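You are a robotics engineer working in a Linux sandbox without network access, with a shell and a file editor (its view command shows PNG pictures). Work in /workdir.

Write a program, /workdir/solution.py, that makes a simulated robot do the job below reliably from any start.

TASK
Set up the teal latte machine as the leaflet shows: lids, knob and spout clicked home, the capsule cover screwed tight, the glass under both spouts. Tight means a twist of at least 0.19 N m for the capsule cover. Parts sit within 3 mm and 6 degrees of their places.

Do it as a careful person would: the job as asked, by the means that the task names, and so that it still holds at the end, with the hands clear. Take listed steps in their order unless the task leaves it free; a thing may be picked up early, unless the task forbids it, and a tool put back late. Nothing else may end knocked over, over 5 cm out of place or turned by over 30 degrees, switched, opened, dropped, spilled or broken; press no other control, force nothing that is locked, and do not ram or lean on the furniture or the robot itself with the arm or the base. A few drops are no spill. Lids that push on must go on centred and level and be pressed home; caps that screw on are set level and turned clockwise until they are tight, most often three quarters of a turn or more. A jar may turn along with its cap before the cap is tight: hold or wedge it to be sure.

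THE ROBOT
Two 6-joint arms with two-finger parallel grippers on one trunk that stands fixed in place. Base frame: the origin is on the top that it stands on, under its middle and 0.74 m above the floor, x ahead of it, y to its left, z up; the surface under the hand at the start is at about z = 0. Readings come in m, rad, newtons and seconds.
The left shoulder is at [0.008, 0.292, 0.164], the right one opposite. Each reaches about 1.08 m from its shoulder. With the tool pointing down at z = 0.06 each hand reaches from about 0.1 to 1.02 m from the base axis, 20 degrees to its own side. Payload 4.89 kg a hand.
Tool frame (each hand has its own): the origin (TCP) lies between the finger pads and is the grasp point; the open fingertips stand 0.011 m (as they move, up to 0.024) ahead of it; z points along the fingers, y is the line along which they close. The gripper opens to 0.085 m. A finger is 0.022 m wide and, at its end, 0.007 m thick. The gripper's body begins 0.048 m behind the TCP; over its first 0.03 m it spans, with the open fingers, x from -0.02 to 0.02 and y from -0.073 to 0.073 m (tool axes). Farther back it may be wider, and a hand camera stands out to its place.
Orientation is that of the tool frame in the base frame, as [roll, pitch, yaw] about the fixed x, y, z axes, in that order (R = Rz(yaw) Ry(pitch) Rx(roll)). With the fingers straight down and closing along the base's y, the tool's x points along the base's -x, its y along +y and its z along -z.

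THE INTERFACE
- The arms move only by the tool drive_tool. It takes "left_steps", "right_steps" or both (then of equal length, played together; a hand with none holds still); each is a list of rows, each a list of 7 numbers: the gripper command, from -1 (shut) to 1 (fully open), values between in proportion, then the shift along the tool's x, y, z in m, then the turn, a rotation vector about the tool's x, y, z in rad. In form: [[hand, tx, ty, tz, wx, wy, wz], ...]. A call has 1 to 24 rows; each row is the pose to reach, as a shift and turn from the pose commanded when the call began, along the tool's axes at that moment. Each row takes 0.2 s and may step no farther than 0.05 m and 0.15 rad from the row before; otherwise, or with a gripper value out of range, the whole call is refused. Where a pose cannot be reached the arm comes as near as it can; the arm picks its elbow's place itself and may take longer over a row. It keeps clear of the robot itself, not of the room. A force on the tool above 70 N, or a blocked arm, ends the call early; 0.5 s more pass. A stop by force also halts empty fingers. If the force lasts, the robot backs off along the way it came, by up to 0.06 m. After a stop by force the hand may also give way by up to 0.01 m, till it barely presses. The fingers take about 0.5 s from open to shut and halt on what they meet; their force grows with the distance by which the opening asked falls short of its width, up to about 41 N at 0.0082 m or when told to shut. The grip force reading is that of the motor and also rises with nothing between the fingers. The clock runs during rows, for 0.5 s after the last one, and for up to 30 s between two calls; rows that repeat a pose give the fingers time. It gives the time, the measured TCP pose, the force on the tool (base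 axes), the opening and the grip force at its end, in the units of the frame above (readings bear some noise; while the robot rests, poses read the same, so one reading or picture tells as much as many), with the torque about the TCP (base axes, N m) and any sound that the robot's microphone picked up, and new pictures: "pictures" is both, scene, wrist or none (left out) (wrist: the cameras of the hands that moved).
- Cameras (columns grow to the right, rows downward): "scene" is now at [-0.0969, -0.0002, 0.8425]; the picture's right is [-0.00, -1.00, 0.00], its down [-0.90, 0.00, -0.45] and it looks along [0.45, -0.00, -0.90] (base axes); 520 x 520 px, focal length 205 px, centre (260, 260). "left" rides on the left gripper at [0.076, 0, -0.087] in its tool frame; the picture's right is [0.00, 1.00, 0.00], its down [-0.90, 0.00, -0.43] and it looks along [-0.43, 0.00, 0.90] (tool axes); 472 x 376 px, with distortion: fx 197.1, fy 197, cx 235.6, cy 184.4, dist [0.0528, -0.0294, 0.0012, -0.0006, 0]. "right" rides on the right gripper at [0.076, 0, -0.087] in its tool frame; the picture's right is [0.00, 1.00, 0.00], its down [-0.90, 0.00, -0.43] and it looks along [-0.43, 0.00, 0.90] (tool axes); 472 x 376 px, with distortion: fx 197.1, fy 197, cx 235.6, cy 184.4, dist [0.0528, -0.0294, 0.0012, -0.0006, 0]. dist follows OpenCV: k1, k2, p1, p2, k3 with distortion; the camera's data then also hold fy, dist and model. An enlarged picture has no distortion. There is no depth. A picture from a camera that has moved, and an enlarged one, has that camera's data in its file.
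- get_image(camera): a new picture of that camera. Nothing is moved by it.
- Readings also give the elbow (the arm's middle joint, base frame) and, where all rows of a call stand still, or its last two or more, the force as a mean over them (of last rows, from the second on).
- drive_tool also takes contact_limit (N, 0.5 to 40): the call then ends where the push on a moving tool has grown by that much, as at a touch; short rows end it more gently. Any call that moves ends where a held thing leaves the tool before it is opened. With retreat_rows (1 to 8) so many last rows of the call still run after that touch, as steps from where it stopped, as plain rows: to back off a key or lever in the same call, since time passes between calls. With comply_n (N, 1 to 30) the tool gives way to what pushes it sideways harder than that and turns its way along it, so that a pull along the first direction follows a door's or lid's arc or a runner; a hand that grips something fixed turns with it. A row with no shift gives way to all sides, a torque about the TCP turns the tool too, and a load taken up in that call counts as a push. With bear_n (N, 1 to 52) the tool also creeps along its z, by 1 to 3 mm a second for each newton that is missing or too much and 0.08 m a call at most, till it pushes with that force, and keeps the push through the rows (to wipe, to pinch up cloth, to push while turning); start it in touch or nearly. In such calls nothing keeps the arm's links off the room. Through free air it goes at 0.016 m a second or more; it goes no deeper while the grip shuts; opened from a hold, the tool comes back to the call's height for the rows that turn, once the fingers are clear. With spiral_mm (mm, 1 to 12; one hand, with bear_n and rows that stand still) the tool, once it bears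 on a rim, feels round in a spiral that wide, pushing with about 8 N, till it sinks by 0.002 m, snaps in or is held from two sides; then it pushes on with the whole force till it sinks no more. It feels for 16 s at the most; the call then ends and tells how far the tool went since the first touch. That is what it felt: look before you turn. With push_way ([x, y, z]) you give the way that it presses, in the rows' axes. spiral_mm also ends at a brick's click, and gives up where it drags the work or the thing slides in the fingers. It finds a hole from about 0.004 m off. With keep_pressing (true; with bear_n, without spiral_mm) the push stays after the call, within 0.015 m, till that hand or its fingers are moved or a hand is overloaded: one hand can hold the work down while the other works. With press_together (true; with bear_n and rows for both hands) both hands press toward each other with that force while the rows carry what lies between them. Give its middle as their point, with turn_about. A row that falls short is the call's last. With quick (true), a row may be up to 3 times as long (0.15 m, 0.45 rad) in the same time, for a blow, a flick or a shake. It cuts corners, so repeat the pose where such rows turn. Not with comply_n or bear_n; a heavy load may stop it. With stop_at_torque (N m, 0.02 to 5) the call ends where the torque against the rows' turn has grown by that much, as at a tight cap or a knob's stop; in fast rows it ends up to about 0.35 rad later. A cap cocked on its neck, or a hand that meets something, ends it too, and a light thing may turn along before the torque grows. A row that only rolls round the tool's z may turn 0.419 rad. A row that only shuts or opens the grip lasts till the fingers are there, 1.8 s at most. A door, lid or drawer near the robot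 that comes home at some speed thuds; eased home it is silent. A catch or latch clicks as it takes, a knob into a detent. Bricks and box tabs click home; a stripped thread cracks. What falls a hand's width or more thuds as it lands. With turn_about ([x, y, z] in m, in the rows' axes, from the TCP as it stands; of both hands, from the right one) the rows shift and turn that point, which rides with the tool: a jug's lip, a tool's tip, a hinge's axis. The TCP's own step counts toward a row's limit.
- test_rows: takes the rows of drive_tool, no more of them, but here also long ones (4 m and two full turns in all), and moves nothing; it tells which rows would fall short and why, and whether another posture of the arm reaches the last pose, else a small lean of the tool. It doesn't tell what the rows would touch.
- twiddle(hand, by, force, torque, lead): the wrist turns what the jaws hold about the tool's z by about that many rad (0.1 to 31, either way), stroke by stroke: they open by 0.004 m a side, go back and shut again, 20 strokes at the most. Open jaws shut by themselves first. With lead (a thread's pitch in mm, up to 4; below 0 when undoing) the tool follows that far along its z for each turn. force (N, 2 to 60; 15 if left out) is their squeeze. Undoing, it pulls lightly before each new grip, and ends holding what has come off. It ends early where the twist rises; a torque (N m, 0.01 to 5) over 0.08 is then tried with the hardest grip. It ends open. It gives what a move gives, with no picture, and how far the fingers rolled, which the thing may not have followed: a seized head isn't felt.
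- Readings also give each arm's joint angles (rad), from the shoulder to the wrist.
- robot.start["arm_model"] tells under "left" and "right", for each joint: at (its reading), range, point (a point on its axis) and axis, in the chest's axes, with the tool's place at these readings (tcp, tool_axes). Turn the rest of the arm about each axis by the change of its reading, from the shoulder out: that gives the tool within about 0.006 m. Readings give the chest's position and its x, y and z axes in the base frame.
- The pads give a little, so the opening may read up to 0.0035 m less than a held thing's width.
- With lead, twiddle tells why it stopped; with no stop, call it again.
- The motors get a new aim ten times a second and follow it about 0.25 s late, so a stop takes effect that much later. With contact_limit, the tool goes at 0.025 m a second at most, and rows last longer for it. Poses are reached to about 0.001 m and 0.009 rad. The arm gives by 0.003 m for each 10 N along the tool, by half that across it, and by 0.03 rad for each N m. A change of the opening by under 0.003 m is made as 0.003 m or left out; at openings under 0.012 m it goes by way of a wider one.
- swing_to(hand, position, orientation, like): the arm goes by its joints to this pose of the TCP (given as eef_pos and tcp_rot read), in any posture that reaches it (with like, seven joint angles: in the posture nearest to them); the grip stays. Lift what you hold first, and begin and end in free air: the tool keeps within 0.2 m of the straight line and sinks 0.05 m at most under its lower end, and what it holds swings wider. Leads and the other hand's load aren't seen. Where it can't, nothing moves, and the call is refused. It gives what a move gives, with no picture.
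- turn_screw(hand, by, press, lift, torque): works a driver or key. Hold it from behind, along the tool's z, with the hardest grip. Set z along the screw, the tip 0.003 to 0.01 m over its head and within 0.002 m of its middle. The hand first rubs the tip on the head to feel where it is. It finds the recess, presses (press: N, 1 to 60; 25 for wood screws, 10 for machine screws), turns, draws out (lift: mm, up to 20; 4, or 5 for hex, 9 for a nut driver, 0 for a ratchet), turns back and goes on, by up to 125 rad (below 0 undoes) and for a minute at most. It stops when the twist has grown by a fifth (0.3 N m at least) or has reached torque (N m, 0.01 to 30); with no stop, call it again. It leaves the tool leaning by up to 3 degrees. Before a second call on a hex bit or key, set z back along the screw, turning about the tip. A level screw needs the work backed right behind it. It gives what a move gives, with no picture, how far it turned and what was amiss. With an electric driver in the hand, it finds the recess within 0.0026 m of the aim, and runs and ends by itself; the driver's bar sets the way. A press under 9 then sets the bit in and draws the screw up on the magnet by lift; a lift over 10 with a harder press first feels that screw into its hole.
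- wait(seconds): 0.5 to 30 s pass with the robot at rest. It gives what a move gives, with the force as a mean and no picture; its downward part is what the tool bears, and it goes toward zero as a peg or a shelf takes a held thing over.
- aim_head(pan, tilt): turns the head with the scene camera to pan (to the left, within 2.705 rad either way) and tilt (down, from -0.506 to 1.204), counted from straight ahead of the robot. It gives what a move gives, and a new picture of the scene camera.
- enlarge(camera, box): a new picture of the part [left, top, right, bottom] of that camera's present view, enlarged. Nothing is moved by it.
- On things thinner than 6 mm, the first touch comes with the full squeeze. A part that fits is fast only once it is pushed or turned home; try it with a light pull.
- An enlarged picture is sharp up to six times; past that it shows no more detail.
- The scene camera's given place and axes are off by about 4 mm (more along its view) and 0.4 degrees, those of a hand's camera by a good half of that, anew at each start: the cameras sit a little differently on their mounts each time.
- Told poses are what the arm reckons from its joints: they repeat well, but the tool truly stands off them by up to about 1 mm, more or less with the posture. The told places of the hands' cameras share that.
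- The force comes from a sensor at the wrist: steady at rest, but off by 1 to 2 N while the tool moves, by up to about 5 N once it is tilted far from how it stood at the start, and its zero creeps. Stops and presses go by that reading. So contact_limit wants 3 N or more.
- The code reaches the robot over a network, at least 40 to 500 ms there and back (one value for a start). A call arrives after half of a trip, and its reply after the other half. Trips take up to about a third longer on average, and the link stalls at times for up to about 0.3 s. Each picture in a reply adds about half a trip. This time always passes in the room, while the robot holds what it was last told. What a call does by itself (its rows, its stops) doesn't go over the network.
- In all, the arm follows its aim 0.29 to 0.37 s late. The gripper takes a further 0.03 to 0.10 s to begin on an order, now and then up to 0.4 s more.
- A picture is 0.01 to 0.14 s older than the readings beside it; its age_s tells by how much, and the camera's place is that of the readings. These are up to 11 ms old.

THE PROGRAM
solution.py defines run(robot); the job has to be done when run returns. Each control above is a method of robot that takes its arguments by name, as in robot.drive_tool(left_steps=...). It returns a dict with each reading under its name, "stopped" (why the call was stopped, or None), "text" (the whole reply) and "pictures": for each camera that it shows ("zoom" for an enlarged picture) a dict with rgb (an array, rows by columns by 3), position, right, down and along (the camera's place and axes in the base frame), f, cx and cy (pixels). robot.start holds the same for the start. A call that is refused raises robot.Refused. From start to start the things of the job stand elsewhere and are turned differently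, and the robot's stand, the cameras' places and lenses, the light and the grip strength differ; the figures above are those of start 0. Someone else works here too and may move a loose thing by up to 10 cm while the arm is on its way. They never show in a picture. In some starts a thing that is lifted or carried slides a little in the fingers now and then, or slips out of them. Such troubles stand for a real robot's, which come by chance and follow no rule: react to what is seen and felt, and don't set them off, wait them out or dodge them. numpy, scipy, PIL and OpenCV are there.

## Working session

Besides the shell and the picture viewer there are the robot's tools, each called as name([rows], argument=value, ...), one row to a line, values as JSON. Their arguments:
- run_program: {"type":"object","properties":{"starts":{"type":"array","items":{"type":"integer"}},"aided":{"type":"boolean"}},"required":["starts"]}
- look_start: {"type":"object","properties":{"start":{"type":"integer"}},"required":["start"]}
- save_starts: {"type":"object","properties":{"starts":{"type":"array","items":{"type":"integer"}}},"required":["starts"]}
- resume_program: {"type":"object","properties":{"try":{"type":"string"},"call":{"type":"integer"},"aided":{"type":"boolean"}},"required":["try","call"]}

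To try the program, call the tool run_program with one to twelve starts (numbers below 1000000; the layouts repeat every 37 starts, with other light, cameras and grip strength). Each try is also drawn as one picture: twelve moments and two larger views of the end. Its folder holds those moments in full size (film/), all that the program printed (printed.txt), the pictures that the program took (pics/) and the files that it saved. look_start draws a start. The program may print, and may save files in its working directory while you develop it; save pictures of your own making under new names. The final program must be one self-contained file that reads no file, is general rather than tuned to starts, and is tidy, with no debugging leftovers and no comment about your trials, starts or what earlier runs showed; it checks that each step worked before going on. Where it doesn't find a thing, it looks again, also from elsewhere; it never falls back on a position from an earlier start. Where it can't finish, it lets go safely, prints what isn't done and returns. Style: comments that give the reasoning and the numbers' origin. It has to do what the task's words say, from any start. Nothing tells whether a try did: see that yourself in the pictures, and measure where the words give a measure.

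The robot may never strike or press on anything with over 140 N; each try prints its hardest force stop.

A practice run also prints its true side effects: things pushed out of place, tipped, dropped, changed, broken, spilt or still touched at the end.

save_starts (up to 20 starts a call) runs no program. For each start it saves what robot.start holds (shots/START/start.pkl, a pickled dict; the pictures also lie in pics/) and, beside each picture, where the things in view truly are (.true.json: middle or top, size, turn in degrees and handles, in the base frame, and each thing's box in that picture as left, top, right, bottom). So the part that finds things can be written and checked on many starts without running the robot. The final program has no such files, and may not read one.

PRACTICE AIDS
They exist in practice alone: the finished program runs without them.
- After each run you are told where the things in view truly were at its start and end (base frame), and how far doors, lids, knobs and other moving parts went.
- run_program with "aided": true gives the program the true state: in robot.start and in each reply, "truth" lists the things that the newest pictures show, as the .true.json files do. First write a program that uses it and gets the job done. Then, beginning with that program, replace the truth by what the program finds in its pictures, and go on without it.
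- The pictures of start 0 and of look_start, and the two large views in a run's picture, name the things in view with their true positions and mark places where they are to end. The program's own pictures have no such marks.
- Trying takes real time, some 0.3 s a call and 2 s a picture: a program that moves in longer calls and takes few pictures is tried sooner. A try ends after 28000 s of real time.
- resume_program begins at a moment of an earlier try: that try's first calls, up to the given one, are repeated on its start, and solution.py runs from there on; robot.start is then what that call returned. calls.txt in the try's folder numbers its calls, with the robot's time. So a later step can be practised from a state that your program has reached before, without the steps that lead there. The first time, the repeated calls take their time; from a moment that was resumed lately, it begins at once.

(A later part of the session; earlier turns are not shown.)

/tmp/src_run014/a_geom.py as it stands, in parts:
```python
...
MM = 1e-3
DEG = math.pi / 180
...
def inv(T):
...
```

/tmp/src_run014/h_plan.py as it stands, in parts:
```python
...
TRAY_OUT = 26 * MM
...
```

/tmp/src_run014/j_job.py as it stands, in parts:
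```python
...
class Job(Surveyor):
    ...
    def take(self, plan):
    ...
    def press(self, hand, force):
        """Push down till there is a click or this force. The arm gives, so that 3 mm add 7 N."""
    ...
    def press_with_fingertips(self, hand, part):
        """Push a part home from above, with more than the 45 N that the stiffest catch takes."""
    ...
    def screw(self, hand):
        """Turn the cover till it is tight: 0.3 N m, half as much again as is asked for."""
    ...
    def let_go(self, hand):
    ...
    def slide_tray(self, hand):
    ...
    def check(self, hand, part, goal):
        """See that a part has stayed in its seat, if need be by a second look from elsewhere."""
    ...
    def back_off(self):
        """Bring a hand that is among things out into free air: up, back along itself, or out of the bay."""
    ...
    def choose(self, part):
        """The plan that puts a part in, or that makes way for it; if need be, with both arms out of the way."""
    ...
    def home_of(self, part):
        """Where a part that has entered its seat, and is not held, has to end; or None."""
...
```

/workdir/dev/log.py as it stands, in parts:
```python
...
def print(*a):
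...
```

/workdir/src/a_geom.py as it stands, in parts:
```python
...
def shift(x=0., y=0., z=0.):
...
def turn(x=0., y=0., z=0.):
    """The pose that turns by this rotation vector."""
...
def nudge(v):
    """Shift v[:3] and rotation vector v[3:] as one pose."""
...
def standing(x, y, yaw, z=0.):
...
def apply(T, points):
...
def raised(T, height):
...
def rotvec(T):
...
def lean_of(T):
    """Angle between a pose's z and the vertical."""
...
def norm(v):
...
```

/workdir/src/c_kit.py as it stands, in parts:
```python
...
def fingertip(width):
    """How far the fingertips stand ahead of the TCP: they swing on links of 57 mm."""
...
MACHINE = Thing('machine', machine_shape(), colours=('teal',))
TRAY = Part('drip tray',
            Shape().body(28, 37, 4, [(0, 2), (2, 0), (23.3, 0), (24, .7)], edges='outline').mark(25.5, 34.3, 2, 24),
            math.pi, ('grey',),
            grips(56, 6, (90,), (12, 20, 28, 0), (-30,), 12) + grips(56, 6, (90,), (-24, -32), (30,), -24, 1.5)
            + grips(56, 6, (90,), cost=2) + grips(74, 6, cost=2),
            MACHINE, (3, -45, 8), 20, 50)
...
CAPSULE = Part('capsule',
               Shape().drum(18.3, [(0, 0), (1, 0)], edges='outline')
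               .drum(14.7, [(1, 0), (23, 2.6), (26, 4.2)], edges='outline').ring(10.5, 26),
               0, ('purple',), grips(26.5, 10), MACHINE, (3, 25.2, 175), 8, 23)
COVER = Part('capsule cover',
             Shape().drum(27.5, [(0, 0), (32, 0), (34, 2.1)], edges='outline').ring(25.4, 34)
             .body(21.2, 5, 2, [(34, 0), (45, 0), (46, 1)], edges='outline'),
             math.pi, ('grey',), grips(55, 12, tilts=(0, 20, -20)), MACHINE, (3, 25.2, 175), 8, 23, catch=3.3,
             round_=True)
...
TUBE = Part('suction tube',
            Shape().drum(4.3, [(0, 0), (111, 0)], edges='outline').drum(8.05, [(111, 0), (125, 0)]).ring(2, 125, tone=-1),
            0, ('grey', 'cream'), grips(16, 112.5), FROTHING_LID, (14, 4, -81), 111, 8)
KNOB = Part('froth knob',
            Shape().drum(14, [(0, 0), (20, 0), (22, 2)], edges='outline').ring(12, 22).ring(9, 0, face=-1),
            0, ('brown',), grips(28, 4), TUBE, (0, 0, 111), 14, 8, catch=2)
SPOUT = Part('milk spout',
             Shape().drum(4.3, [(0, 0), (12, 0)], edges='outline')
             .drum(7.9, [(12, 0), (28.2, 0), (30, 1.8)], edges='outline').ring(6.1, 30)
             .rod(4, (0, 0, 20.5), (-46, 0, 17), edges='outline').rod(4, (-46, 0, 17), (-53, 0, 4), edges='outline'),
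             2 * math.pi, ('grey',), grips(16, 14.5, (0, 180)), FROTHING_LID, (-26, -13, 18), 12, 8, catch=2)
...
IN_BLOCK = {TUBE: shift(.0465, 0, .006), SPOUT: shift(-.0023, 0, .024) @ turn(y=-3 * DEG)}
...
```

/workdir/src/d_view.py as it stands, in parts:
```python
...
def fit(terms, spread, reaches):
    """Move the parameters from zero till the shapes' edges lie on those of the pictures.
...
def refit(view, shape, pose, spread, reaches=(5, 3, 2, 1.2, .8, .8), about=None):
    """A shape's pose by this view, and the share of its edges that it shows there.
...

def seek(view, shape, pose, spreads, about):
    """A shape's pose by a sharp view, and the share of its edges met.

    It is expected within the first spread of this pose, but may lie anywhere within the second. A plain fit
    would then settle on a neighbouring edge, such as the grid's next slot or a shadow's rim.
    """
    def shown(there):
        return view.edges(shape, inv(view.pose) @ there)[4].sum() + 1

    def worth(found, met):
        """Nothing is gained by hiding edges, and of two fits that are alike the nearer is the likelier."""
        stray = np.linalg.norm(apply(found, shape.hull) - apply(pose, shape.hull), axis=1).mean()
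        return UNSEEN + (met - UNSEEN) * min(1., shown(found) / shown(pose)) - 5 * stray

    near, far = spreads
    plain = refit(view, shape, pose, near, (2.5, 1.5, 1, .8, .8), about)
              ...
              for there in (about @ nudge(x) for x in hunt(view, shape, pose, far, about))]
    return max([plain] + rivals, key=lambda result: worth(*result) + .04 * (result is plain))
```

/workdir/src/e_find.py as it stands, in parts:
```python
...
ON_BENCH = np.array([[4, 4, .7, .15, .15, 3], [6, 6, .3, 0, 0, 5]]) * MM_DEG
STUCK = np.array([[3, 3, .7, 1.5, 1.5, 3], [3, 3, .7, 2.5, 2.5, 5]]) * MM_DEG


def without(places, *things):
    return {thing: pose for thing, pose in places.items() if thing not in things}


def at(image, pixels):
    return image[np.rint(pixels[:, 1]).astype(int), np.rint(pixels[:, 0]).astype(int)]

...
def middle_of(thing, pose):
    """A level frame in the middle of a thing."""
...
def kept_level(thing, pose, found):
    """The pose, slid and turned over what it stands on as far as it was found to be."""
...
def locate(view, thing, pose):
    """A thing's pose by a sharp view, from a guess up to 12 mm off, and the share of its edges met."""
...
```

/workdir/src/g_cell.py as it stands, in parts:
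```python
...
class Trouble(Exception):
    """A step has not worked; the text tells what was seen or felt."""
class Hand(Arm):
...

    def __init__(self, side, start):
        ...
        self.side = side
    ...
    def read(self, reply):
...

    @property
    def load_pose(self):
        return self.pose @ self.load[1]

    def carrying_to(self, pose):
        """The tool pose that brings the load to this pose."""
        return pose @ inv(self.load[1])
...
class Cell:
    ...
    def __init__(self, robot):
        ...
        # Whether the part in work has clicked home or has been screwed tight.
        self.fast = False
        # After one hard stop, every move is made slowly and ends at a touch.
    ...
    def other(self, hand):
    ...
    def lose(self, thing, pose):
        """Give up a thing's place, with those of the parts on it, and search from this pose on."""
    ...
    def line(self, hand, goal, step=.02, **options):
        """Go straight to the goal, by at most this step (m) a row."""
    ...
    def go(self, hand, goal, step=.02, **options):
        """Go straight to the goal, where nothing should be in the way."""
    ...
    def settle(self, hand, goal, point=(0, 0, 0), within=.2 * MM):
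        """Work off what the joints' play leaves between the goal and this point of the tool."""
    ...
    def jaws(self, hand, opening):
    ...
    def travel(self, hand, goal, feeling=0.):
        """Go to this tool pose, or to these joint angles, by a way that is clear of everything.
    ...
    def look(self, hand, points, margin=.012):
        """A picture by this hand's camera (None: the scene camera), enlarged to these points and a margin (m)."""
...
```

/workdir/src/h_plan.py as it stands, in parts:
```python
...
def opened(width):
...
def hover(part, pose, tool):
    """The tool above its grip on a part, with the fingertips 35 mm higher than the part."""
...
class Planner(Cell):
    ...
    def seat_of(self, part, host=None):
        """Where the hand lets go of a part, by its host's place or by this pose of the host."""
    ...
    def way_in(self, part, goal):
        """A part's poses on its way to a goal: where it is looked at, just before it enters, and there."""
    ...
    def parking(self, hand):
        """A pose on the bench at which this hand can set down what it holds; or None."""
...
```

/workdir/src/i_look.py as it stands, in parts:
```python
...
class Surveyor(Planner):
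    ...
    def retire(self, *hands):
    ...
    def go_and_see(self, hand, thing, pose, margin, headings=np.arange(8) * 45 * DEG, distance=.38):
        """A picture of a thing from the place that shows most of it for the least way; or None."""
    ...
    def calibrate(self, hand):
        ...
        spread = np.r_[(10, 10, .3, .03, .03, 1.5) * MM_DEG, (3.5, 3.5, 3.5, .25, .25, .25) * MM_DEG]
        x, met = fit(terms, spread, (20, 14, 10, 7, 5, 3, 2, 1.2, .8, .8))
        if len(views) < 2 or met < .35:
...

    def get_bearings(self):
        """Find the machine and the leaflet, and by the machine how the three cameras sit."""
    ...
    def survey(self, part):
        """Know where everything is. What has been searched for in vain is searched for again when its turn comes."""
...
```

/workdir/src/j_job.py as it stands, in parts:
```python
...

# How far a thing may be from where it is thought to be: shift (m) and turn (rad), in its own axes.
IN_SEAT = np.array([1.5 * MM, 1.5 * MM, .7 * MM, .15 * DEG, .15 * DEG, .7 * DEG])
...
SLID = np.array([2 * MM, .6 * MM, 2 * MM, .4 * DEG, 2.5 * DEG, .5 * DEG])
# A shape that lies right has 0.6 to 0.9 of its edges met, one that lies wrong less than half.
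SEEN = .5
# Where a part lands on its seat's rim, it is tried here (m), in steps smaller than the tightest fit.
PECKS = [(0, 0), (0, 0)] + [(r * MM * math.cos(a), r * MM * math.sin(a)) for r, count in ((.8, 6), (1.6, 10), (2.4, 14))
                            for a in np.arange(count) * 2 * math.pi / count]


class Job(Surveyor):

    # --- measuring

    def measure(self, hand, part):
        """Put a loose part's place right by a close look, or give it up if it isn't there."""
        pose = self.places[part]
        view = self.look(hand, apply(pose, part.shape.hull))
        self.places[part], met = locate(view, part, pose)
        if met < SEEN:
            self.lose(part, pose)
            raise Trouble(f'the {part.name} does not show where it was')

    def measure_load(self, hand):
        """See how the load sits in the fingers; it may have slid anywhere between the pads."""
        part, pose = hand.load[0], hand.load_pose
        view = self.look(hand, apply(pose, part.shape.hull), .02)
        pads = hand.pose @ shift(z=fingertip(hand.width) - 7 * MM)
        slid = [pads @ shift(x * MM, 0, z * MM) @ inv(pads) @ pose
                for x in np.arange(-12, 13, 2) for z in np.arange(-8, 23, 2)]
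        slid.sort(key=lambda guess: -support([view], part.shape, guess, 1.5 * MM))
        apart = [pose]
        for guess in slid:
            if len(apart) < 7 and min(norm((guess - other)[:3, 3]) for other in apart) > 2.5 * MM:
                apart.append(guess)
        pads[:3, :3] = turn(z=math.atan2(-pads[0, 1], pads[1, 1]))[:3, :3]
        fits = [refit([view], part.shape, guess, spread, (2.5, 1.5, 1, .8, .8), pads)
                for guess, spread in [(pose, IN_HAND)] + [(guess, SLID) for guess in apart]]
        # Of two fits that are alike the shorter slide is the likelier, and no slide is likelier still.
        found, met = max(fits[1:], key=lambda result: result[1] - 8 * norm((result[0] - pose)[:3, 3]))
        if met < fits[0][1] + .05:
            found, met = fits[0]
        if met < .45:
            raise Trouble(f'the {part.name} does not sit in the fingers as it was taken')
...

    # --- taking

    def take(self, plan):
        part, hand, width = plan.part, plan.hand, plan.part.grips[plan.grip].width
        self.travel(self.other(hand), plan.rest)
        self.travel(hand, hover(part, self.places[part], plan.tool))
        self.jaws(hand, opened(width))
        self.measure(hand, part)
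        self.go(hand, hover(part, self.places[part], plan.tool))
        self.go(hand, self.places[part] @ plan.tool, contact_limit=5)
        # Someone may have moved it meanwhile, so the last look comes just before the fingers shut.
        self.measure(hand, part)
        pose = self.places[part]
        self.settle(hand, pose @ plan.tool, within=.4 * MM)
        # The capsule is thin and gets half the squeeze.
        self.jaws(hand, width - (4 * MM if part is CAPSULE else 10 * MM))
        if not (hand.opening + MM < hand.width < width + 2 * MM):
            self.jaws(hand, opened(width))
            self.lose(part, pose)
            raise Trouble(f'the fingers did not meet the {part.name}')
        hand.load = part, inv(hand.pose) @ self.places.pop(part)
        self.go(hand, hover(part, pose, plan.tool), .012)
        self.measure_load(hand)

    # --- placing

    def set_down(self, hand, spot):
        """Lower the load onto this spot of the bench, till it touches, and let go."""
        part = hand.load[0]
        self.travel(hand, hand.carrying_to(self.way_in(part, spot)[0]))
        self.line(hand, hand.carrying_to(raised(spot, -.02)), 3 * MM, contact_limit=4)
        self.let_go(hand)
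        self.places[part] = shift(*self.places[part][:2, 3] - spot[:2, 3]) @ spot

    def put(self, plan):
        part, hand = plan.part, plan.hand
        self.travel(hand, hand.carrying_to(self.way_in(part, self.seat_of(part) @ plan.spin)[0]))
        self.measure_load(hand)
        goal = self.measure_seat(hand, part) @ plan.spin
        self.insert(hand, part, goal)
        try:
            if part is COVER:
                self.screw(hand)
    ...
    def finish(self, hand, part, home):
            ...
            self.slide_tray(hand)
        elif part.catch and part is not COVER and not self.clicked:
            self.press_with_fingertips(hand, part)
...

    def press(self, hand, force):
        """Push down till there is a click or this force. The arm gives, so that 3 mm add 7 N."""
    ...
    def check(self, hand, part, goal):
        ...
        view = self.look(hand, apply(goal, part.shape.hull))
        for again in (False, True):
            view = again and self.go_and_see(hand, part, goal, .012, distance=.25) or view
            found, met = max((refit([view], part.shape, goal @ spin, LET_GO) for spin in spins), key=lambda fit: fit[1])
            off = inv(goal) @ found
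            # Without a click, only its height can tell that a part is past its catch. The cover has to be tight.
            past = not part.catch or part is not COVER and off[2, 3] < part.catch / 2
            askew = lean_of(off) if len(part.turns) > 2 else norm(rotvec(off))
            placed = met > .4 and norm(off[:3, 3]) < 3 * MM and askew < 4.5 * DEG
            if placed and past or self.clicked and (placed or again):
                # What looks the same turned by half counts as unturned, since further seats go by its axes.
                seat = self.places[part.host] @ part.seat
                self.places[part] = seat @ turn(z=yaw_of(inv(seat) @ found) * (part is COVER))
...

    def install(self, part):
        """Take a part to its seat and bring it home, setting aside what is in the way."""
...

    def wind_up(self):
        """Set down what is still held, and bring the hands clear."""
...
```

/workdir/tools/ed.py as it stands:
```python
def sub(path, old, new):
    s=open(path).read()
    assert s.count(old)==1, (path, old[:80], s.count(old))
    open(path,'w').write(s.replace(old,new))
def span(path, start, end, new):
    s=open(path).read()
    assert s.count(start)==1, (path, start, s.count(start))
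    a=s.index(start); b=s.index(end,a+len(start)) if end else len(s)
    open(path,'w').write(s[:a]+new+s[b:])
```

```bash
cd /workdir && python3 - <<'EOF'
import sys; sys.path.insert(0,'tools')
from ed import *
S='src/i_look.py'
span(S,"        x, met = fit(terms, spread, (20, 14, 10","    def get_bearings",'''        x = fit(terms, spread, (20, 14, 10, 7, 5, 3, 2, 1.2, .8, .8))[0]
        hand.camera.mount[:] = x[6:]
        self.places[MACHINE] = machine @ nudge(x[:6])
        mets = [refit(view, MACHINE.shape, self.places[MACHINE], AT_MOUTH, (1, .8))[1] for view in views]
        if len(views) < 2 or min(mets) < .35:
            raise Trouble(f'the {hand.side} camera does not show the machine where it was found')

''')
sub('src/e_find.py','''STUCK = np.array([[3, 3, .7, 1.5, 1.5, 3], [3, 3, .7, 2.5, 2.5, 5]]) * MM_DEG
''','''STUCK = np.array([[3, 3, .7, 1.5, 1.5, 3], [3, 3, .7, 2.5, 2.5, 5]]) * MM_DEG
# Just let go in its seat. Between the pads, with y from one to the other; a round head may also roll there.
LET_GO = np.array([[2, 2, 1.5, 1.5, 1.5, 2], [4, 4, 3, 4, 4, 4]]) * MM_DEG
IN_HAND = np.array([[.4, .6, .5, .4, .3, .5], [4, .6, 5, .6, 5, .6]]) * MM_DEG
BY_ITS_HEAD = np.array([[.4, .6, .5, .4, .3, .5], [4, .6, 5, 2, 3, 4]]) * MM_DEG
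# Closing in on a seat: the whole machine, then the host with its play, then the seat's mouth.
AS_A_WHOLE, WITH_PLAY, AT_MOUTH = np.array([[1.5, 1.5, .7, .15, .15, .7], [1, 1, .4, .1, .1, .7],
                                            [1, 1, .05, .01, .01, .2]]) * MM_DEG
''')
sub('src/d_view.py',"def seek(view, shape, pose, spreads, about):","def seek(view, shape, pose, spreads, about, doubt=.04):")
sub('src/d_view.py','''    would then settle on a neighbouring edge, such as the grid's next slot or a shadow's rim.
    """
    def shown''','''    would then settle on a neighbouring edge, such as the grid's next slot or a shadow's rim. A far pose
    has to beat the near one by the share 'doubt'.
    """
    def shown''')
sub('src/d_view.py',"+ .04 * (result is plain))","+ doubt * (result is plain))")
J='src/j_job.py'
span(J,"# How far a thing may be from where","    # --- taking",'''# A shape that lies right has 0.6 to 0.9 of its edges met, one that lies wrong less than half.
SEEN = .5
# Where a part lands on its seat's rim, it is tried at these offsets (m), in steps smaller than the tightest fit.
# The fingers centre it between them, so it is likelier to be off along the pads (x).
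PECKS = sorted(((.9 * MM * (i + j % 2 / 2), .8 * MM * j) for i in range(-5, 5) for j in range(-3, 4)),
               key=lambda peck: math.hypot(peck[0] / 1.6, peck[1]))[:40]


class Job(Surveyor):

    # --- measuring

    def measure(self, hand, part):
        """Put a loose part's place right by a close look, or give it up if it isn't there."""
        pose = self.places[part]
        self.places[part], met = locate(self.look(hand, apply(pose, part.shape.hull)), part, pose)
        if met < .45:
            self.lose(part, pose)
            raise Trouble(f'the {part.name} does not show where it was')

    def measure_load(self, hand):
        """See how the load sits in the fingers, where it may have slid. If the picture doesn't tell, touch will."""
        part, pose = hand.load[0], hand.load_pose
        view = self.look(hand, apply(pose, part.shape.hull), .02)
        pads = standing(*apply(hand.pose, (0, 0, fingertip(hand.width) - 7 * MM))[:2],
                        math.atan2(-hand.pose[0, 1], hand.pose[1, 1]), hand.pose[2, 3])
        found, met = seek(view, part.shape, pose, BY_ITS_HEAD if part in IN_BLOCK else IN_HAND, pads)
        if met > .4:
            hand.load = part, inv(hand.pose) @ found

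    def measure_seat(self, hand, part):
        """The seat as this camera sees it from here.

        The load is measured from the same place, so the errors of camera and arm cancel out.
        """
        host = self.places[part.host]
        reach = max(part.radius + .015, .045)
        mouth = apply(host @ part.seat, [(x, y, part.depth) for x in (-reach, reach) for y in (-reach, reach)])
        view = self.look(hand, mouth, 0)
        # By itself a dark or a clear host can mislead, so the machine is first fitted with all that sits on it.
        seen = inv(view.pose) @ host
        x, met = fit([(view, thing.shape, lambda x, there=inv(host) @ self.places[thing]: seen @ nudge(x) @ there)
                      for thing in (MACHINE, *self.seated)], AS_A_WHOLE, (5, 3, 2, 1.2, .8, .8))
        # If the machine has just been found anew, it is this picture that is poor.
        if met < .4 and not self.failures[MACHINE, part]:
            self.failures[MACHINE, part] += 1
            self.lose(MACHINE, self.places[MACHINE])
            raise Trouble('the machine does not show where it was')
        host = host @ nudge(x)
        for shape, spread, reach in ((part.host.shape, WITH_PLAY, 2), (part.socket, AT_MOUTH, 1.2)):
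            closer, met = refit(view, shape, host, spread, (reach, 1, .8, .8))
            host = closer if met > SEEN else host
        return self.seat_of(part, host)

''')
sub(J,'''        pads = standing(*apply(hand.pose, (0, 0, fingertip(hand.width) - 7 * MM))[:2],
                        math.atan2(-hand.pose[0, 1], hand.pose[1, 1]), hand.pose[2, 3])
''','''        x, y, z = apply(hand.pose, (0, 0, fingertip(hand.width) - 7 * MM))
        pads = standing(x, y, hand.pads_yaw, z)
''')
sub('src/g_cell.py','''    def carrying_to(self''','''    @property
    def pads_yaw(self):
        """The heading of the pads' faces, across the line along which they close."""
        return math.atan2(-self.pose[0, 1], self.pose[1, 1])

    def carrying_to(self''')
span(J,"    def take(self, plan):","    def press(self",'''    def take(self, plan):
        part, hand, width = plan.part, plan.hand, plan.grip.width
        self.travel(self.other(hand), plan.rest)
        self.travel(hand, hover(part, self.places[part], plan.tool))
        self.jaws(hand, opened(width))
        self.measure(hand, part)
        goal = self.places[part] @ plan.tool
        self.go(hand, hover(part, self.places[part], plan.tool))
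        self.line(hand, goal, contact_limit=5)
        # The lowest grips leave only a millimetre under the fingers, so a touch at the very end is the bench.
        if norm(hand.pose[:3, 3] - goal[:3, 3]) > 3 * MM:
            self.lose(part, self.places[part])
            raise Trouble(f'the fingers met something on their way down to the {part.name}')
        # Someone may have moved it meanwhile, so the last look comes just before the fingers shut.
        self.measure(hand, part)
        pose = self.places[part]
        self.settle(hand, pose @ plan.tool, within=.4 * MM)
        # The capsule is thin and gets half the squeeze.
        self.jaws(hand, width - (4 * MM if part is CAPSULE else 10 * MM))
        if not hand.opening + MM < hand.width < width + 2 * MM:
            self.jaws(hand, opened(width))
            self.lose(part, pose)
            raise Trouble(f'the fingers did not meet the {part.name}')
        hand.load = part, inv(hand.pose) @ self.places.pop(part)
        self.go(hand, hover(part, pose, plan.tool), .012)
        self.measure_load(hand)

    # --- placing

    def set_down(self, hand, spot):
        """Lower the load onto this spot of the bench, till it touches, and let go."""
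        part = hand.load[0]
        self.travel(hand, hand.carrying_to(self.way_in(part, spot)[0]), .05)
        self.line(hand, hand.carrying_to(raised(spot, -.02)), 3 * MM, contact_limit=4)
        # The tube and the spout can't stand, and what is laid on its side may roll or tip.
        if part in IN_BLOCK:
            self.dropped.add(part)
        try:
            self.let_go(hand)
        finally:
            self.places[part] = kept_level(part, spot, self.places[part])
            if part in self.dropped:
                self.lose(part, self.places[part])

    def put(self, plan):
        part, hand = plan.part, plan.hand
        self.travel(self.other(hand), plan.rest)
        # The machine may have been moved meanwhile, by up to 0.1 m.
        self.travel(hand, hand.carrying_to(self.way_in(part, self.seat_of(part) @ plan.spin)[0]), .11)
        self.measure_load(hand)
        goal = self.measure_seat(hand, part) @ plan.spin
        self.insert(hand, part, goal)
        try:
            if part is COVER:
                self.screw(hand)
            elif part.catch and plan.grip in part.grips:
                # The pads hold some 25 N along them before they slide.
                self.press(hand, 18)
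        finally:
            # Whatever goes wrong now, a pull at the part would take its host along.
            self.let_go(hand)
        self.places[part] = goal
        self.finish(hand, part, shift(*self.places[MACHINE][:3, 1] * TRAY_OUT * (part is TRAY)) @ goal)

    def finish(self, hand, part, home):
        """Bring a part that has entered its seat to this pose, and check it."""
        if part is TRAY:
            self.slide_tray(hand)
        elif part.catch and part is not COVER and not self.fast:
            self.press_with_fingertips(hand, part)
        self.places[part] = home
        self.check(hand, part, home)

    def insert(self, hand, part, goal):
        """Lower the load till it lies in its seat, or on its catch. Where it meets the rim, try beside."""
        def entered():
            """The glass just stands on the grid. Other parts must be about halfway from rim to catch."""
            slack = np.clip(.4 * (part.depth - part.catch), 2 * MM, 5 * MM) if part.depth else 5 * MM
            return hand.load_pose[2, 3] - goal[2, 3] < part.catch + slack

        # A push on the rim of a wide part would tip it in the fingers; a thin stem may rub as it goes in.
        limit = 7 if part in (TUBE, KNOB, SPOUT) else 4
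        for peck in PECKS[:1] * 2 + PECKS[1:] * bool(part.depth):
            _, entry, there = self.way_in(part, shift(*apply(turn(z=hand.pads_yaw), (*peck, 0))) @ goal)
            self.go(hand, hand.carrying_to(entry), 8 * MM, contact_limit=5)
            self.settle(hand, hand.carrying_to(entry), hand.load[1][:3, 3])
            self.line(hand, hand.carrying_to(raised(there, -3 * MM)), 1.5 * MM, contact_limit=limit)
            if not entered():
                self.measure_load(hand)
            if entered():
                return
            self.go(hand, raised(hand.pose, entry[2, 3] - hand.load_pose[2, 3]), 5 * MM)
        raise Trouble(f'the {part.name} does not go into its seat')

''')
s=open(J).read().replace('self.clicked','self.fast'); open(J,'w').write(s)
span(J,"        for again in (False, True):","                # What looks the same turned",'''        for again in (False, True):
            view = again and self.go_and_see(hand, part, goal, .012, distance=.25) or view
            pose = max((goal @ spin for spin in spins), key=lambda pose: refit(view, part.shape, pose, LET_GO[0])[1])
            found, met = seek(view, part.shape, pose, LET_GO, middle_of(part, pose), doubt=.08)
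            off = inv(goal) @ found
            # Without a click, only its height can tell that a part is past its catch. The cover has to be tight.
            past = not part.catch or part is not COVER and off[2, 3] < part.catch / 2
            askew = lean_of(off) if len(part.turns) > 2 else norm(rotvec(off))
            placed = met > .4 and norm(off[:2, 3]) < 2.4 * MM and abs(off[2, 3]) < 3 * MM and askew < 4.5 * DEG
            if placed and past or self.fast and (placed or again):
''')
span(J,"    def install(self, part):","    def wind_up",'''    def hand_on(self, plan, tries):
        """Bring a load to where it was to go, by what is known now; or else set it down, to be taken afresh."""
        onward = self.plan(plan.part, plan.spot, plan) if tries < (4 if plan.part in IN_BLOCK else 2) else None
        if onward and onward.spot is None:
            self.put(onward)
        elif onward:
            self.travel(self.other(plan.hand), onward.rest)
            self.set_down(plan.hand, onward.spot @ onward.spin)
        elif (spot := self.parking(plan.hand)) is not None:
            self.set_down(plan.hand, spot)
        else:
            self.retire(*self.hands)
            raise Trouble(f'no room to set the {plan.part.name} down')

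    def install(self, part):
        """Take a part to its seat and bring it home, setting aside what is in the way."""
        plan, tries, troubled, self.fast = None, 0, False, False
        for _ in range(30):
            try:
                if troubled:
                    self.back_off()
                troubled = False
                self.survey(part)
                if plan and plan.hand.load:
                    self.hand_on(plan, tries)
                # What will not go home at the second time is taken out and put in afresh.
                elif plan and (home := self.home_of(part)) is not None and (self.fast or tries < 2):
                    self.finish(plan.hand, part, home)
                else:
                    plan, tries = self.choose(part), 0
                    if not plan:
                        break
                    self.take(plan)
            except Trouble as trouble:
                print(f'Trouble: {trouble}.')
                troubled, tries = True, tries + 1
                if plan:
                    self.failures.update([(plan.hand, plan.grip), (plan.hand, plan.part)])
                if max(self.failures[MACHINE], self.failures[part]) > 2:
                    break
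            if part in self.seated:
                return
        raise Trouble(f'the {part.name} could not be fitted')

''')
EOF
sed -n '/def check/,/# --- the whole/p' src/j_job.py
```

```text
    def check(self, hand, part, goal):
        """See that a part has stayed in its seat, if need be by a second look from elsewhere."""
        if hand.opening < .01:
            self.jaws(hand, .085)
        # The cover's handle may have come to point anywhere.
        spins = part.turns[:12] if part is COVER else [np.eye(4)]
        view = self.look(hand, apply(goal, part.shape.hull))
        for again in (False, True):
            view = again and self.go_and_see(hand, part, goal, .012, distance=.25) or view
            pose = max((goal @ spin for spin in spins), key=lambda pose: refit(view, part.shape, pose, LET_GO[0])[1])
            found, met = seek(view, part.shape, pose, LET_GO, middle_of(part, pose), doubt=.08)
            off = inv(goal) @ found
            # Without a click, only its height can tell that a part is past its catch. The cover has to be tight.
            past = not part.catch or part is not COVER and off[2, 3] < part.catch / 2
            askew = lean_of(off) if len(part.turns) > 2 else norm(rotvec(off))
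            placed = met > .4 and norm(off[:2, 3]) < 2.4 * MM and abs(off[2, 3]) < 3 * MM and askew < 4.5 * DEG
            if placed and past or self.fast and (placed or again):
                # What looks the same turned by half counts as unturned, since further seats go by its axes.
                seat = self.places[part.host] @ part.seat
                self.places[part] = seat @ turn(z=yaw_of(inv(seat) @ found) * (part is COVER))
                self.seated.append(part)
                return
        self.places[part] = found
        if met < SEEN:
            self.lose(part, goal)
        raise Trouble(f'the {part.name} does not sit in its place')

    # --- the whole job
```

```bash
cd /workdir && ls && wc -l src/* dev/* tools/* && cat src/a_geom.py src/b_shape.py
```

```text
data
dev
pics
runs
shots
solution.py
src
start0
tools
    89 src/a_geom.py
   158 src/b_shape.py
   268 src/c_kit.py
   253 src/d_view.py
   208 src/e_find.py
   228 src/f_arm.py
   248 src/g_cell.py
   269 src/h_plan.py
   183 src/i_look.py
   337 src/j_job.py
    48 dev/aided.py
    13 dev/cases.py
    24 dev/e1.py
    59 dev/e2.py
    36 dev/e3.py
    25 dev/e4.py
   123 dev/log.py
    63 dev/m1.py
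    39 dev/m2.py
    28 dev/m3.py
    14 dev/m4.py
    23 dev/m5.py
    20 dev/m6.py
    14 dev/names.py
     8 dev/only_survey.py
    29 dev/t1.py
    23 dev/t10.py
    24 dev/t11.py
    20 dev/t12.py
    13 dev/t13.py
    13 dev/t14.py
    15 dev/t15.py
    14 dev/t16.py
    14 dev/t17.py
    13 dev/t18.py
    13 dev/t19.py
    29 dev/t2.py
    16 dev/t20.py
    32 dev/t21.py
    23 dev/t22.py
    31 dev/t23.py
    21 dev/t24.py
    11 dev/t25.py
    29 dev/t26.py
     9 dev/t27.py
    18 dev/t28.py
    16 dev/t29.py
    10 dev/t3.py
    13 dev/t30.py
    10 dev/t31.py
    19 dev/t32.py
    28 dev/t33.py
    27 dev/t34.py
     5 dev/t35.py
    10 dev/t36.py
    13 dev/t4.py
    19 dev/t40.py
    18 dev/t41.py
    24 dev/t5.py
     6 dev/t6.py
     9 dev/t7.py
    21 dev/t8.py
    14 dev/t9.py
    60 dev/xlib.py
     5 tools/build.py
    30 tools/dims.py
    34 tools/dv.py
     9 tools/ed.py
     7 tools/layouts.py
    16 tools/mont.py
    10 tools/showlog.py
    28 tools/tri.py
  3649 total
import copy
import functools
import itertools
import math
import re
from collections import Counter, namedtuple
from dataclasses import dataclass

import cv2
import numpy as np
from scipy.spatial.transform import Rotation

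MM = 1e-3
DEG = math.pi / 180
UP = np.array([0., 0., 1.])
# Turns a shift in mm and a rotation vector in degrees into m and rad.
MM_DEG = np.repeat([MM, DEG], 3)


# ------------------------------------------------------------------ poses
# A pose is a 4 x 4 matrix; lengths are in m, angles in rad.

def shift(x=0., y=0., z=0.):
    T = np.eye(4)
    T[:3, 3] = x, y, z
    return T


def turn(x=0., y=0., z=0.):
    """The pose that turns by this rotation vector."""
    T = np.eye(4)
    T[:3, :3] = cv2.Rodrigues(np.array([x, y, z], float))[0]
    return T


def nudge(v):
    """Shift v[:3] and rotation vector v[3:] as one pose."""
    return shift(*v[:3]) @ turn(*v[3:6])


def standing(x, y, yaw, z=0.):
    return shift(x, y, z) @ turn(z=yaw)


def inv(T):
    U = np.eye(4)
    U[:3, :3] = T[:3, :3].T
    U[:3, 3] = -T[:3, :3].T @ T[:3, 3]
    return U


def apply(T, points):
    return np.asarray(points, float) @ T[:3, :3].T + T[:3, 3]


def raised(T, height):
    return shift(z=height) @ T


def between(A, B, share):
    """The pose this far along the straight way from A to B."""
    step = inv(A) @ B
    return A @ shift(*step[:3, 3] * share) @ turn(*rotvec(step) * share)


def rotvec(T):
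    return Rotation.from_matrix(T[:3, :3]).as_rotvec()


def yaw_of(T):
    return math.atan2(T[1, 0], T[0, 0])


def lean_of(T):
    """Angle between a pose's z and the vertical."""
    return math.acos(min(1., max(-1., T[2, 2])))


def wrap(angle, period=2 * math.pi):
    return (angle + period / 2) % period - period / 2


def norm(v):
    return float(np.linalg.norm(v))


def unit(v):
    return v / np.maximum(np.linalg.norm(v, axis=-1, keepdims=True), 1e-12)


# ----------------------------------------------------------------- shapes

def rounded(a, b, r, facets):
    """Corners, anticlockwise, of a rectangle of half sizes a, b with corner radius r."""
    r = max(r, 1e-4)
    steps = np.linspace(0, 1, facets + 1) if facets else np.array([.5])
    out = []
    for quarter, (sx, sy) in enumerate(((1, 1), (-1, 1), (-1, -1), (1, -1))):
        t = (quarter + steps) * math.pi / 2
        out.append(np.c_[sx * (a - r) + r * np.cos(t), sy * (b - r) + r * np.sin(t)])
    return np.vstack(out)


class Shape:
    """The edges of a thing as a camera sees them, the convex solids that hide edges, and the
    rounded blocks that the arms keep clear of.

    Sizes are given in mm. Each edge sample has a point, a tangent and the normals of
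    the two faces that meet there. A crease shows if either face is turned to the
    camera; any other edge only where it is the outline. 'tone' tells, where it is
    known, whether the left of the tangent (seen from above) is the lighter side.
    """
    SPACING = 2.5

    def __init__(self, clear=False):
        self.clear = clear
        self.samples = np.zeros((0, 15))
        self.solids, self.blocks = [], []

    def _edges(self, starts, ends, normals_a, normals_b, crease, at, tone=0):
        rows = []
        for p, q, a, b, sharp in zip(starts, ends, normals_a, normals_b, crease):
            length = norm(q - p)
            if length < .2:
                continue
            count = max(1, round(length / self.SPACING))
            turned = at[:3, :3] @ np.c_[(q - p) / length, a, b]
            for k in range(count):
                point = apply(at, (p + (q - p) * (k + .5) / count) * MM)
                rows.append([*point, *turned.T.ravel(), sharp, tone, min(1., length / self.SPACING)])
        if rows:
            self.samples = np.vstack([self.samples, rows])

    def body(self, a, b, r, levels, at=(0, 0), frame=None, edges='creases', hides=True):
        """A convex body: a rounded rectangle, drawn in by an inset at each level (z, inset).

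        edges is 'creases', 'outline' (for a body whose corners are rounded off) or None.
        """
        at = (np.eye(4) if frame is None else frame) @ shift(at[0] * MM, at[1] * MM)
        low, high = levels[0][0], levels[-1][0]
        self.blocks.append((at @ shift(z=(low + high) / 2 * MM), np.array([a, b, (high - low) / 2, r]) * MM))
        facets = 10 if r == a == b else 3 if r else 0
        rings = [np.c_[rounded(a - d, b - d, r - d, facets), np.full(4 * facets + 4, z)]
                 for z, d in levels]
        if r == a == b:
            rings = [np.delete(ring, np.s_[facets::facets + 1], 0) for ring in rings]
        side = unit(np.roll(rings[0], -1, 0) - rings[0])
        up = np.tile(UP, (len(side), 1))
        faces = [-up] + [unit(np.cross(side, hi - lo)) for lo, hi in zip(rings, rings[1:])] + [up]
        planes = np.vstack([np.c_[n, -(n * ring).sum(1) * MM] for n, ring in zip(faces[1:-1], rings)]
                           + [[0, 0, -1, low * MM], [0, 0, 1, -high * MM]])
        if hides and not self.clear:
            middle, size = self.blocks[-1]
            self.solids.append((planes @ inv(at), middle[:3, 3], norm(size[:3])))
        if not edges:
            return self
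        limit = math.cos(50 * DEG) if edges == 'creases' else -1
        for ring, below, above in zip(rings, faces, faces[1:]):
            self._edges(ring, np.roll(ring, -1, 0), below, above, (below * above).sum(1) < limit, at)
        for lo, hi, face in zip(rings, rings[1:], faces[1:]):
            before = np.roll(face, 1, 0)
            self._edges(lo, hi, before, face, (before * face).sum(1) < limit, at)
        return self

    def box(self, a, b, z0, z1, at=(0, 0), **more):
        return self.body(a, b, 0, [(z0, 0), (z1, 0)], at, **more)

    def drum(self, r, levels, at=(0, 0), **more):
        return self.body(r, r, r, levels, at, **more)

    def mark(self, a, b, r, z, at=(0, 0), tone=0, face=1):
        """A closed line on a face that looks up (or, with face -1, down).

        Its tone is +1 if it is lighter inside, -1 if darker.
        """
        ring = rounded(a, b, r, 10 if r == a == b else 3 if r else 0)[::face]
        return self.line(np.vstack([ring, ring[:1]]) + at, z, tone, face)

    def ring(self, r, z, at=(0, 0), tone=0, face=1):
        return self.mark(r, r, r, z, at, tone, face)

    def line(self, corners, z, tone=0, face=1):
        points = np.c_[corners, np.full(len(corners), z)].astype(float)
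        normals = np.tile(face * UP, (len(points) - 1, 1))
        self._edges(points[:-1], points[1:], normals, normals, np.ones(len(normals)), np.eye(4), tone)
        return self

    def shown(self, eye):
        """Which samples show from this point of the shape's own frame."""
        s = self.samples
        sight = eye - s[:, :3]
        a, b = (s[:, 6:9] * sight).sum(1) > 0, (s[:, 9:12] * sight).sum(1) > 0
        mask = np.where(s[:, 12] > 0, a | b | self.clear, a != b)
        mask[mask] = ~self.hides(s[mask, :3], eye, -.3 * MM)
        return mask

    def hides(self, points, eye, grow):
        """Which points lie behind the solids, when these are grown by so much."""
        hidden = np.zeros(len(points), bool)
        rays = unit(points - eye)
        for planes, middle, radius in self.solids:
            offset = middle - eye
            near = ~hidden & (offset @ offset - (rays @ offset) ** 2 < (radius + 2 * MM) ** 2)
            if not near.any():
                continue
            start = points[near] @ planes[:, :3].T + (planes[:, 3] - grow)
            end = planes[:, :3] @ eye + planes[:, 3] - grow
            with np.errstate(divide='ignore', invalid='ignore'):
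                t = start / (start - end)
            enter = np.where(start > 0, np.where(end < 0, t, 2.), 0.).max(1)
            leave = np.where((end > 0) & (start <= 0), t, 1.).min(1)
            hidden[near] = enter < leave
        return hidden

    def rod(self, r, start, end, **more):
        """A round rod between two points."""
        way = np.subtract(end, start, dtype=float)
        axis = unit(np.cross(UP, way)) * math.acos(way[2] / norm(way))
        frame = shift(*np.multiply(start, MM)) @ turn(*axis)
        return self.drum(r, [(0, 0), (norm(way), 0)], frame=frame, **more)

    def near(self, middle, radius, height):
        """The same solids with only the edges within an upright cylinder round this point."""
        offset = self.samples[:, :3] - middle
        out = copy.copy(self)
        out.samples = self.samples[(np.hypot(*offset[:, :2].T) < radius) & (np.abs(offset[:, 2]) < height)]
        return out

    def heights(self, pose):
        """The lowest and the highest z of the blocks, with the shape at this pose."""
        ends = []
        for frame, size in self.blocks:
            up = pose[2] @ frame
            half = np.abs(up[:3]) @ (size[:3] - (size[3], size[3], 0)) + size[3] * norm(up[:2])
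            ends += [up[3] - half, up[3] + half]
        return min(ends), max(ends)

    def hull(self):
        """At most 80 points, spread evenly over the edges."""
        points = self.samples[:, :3]
        chosen, gaps = [], np.full(len(points), np.inf)
        while len(chosen) < 80 and gaps.max() > 3 * MM:
            chosen.append(points[gaps.argmax()])
            gaps = np.minimum(gaps, np.linalg.norm(points - chosen[-1], axis=1))
        return np.array(chosen)
```

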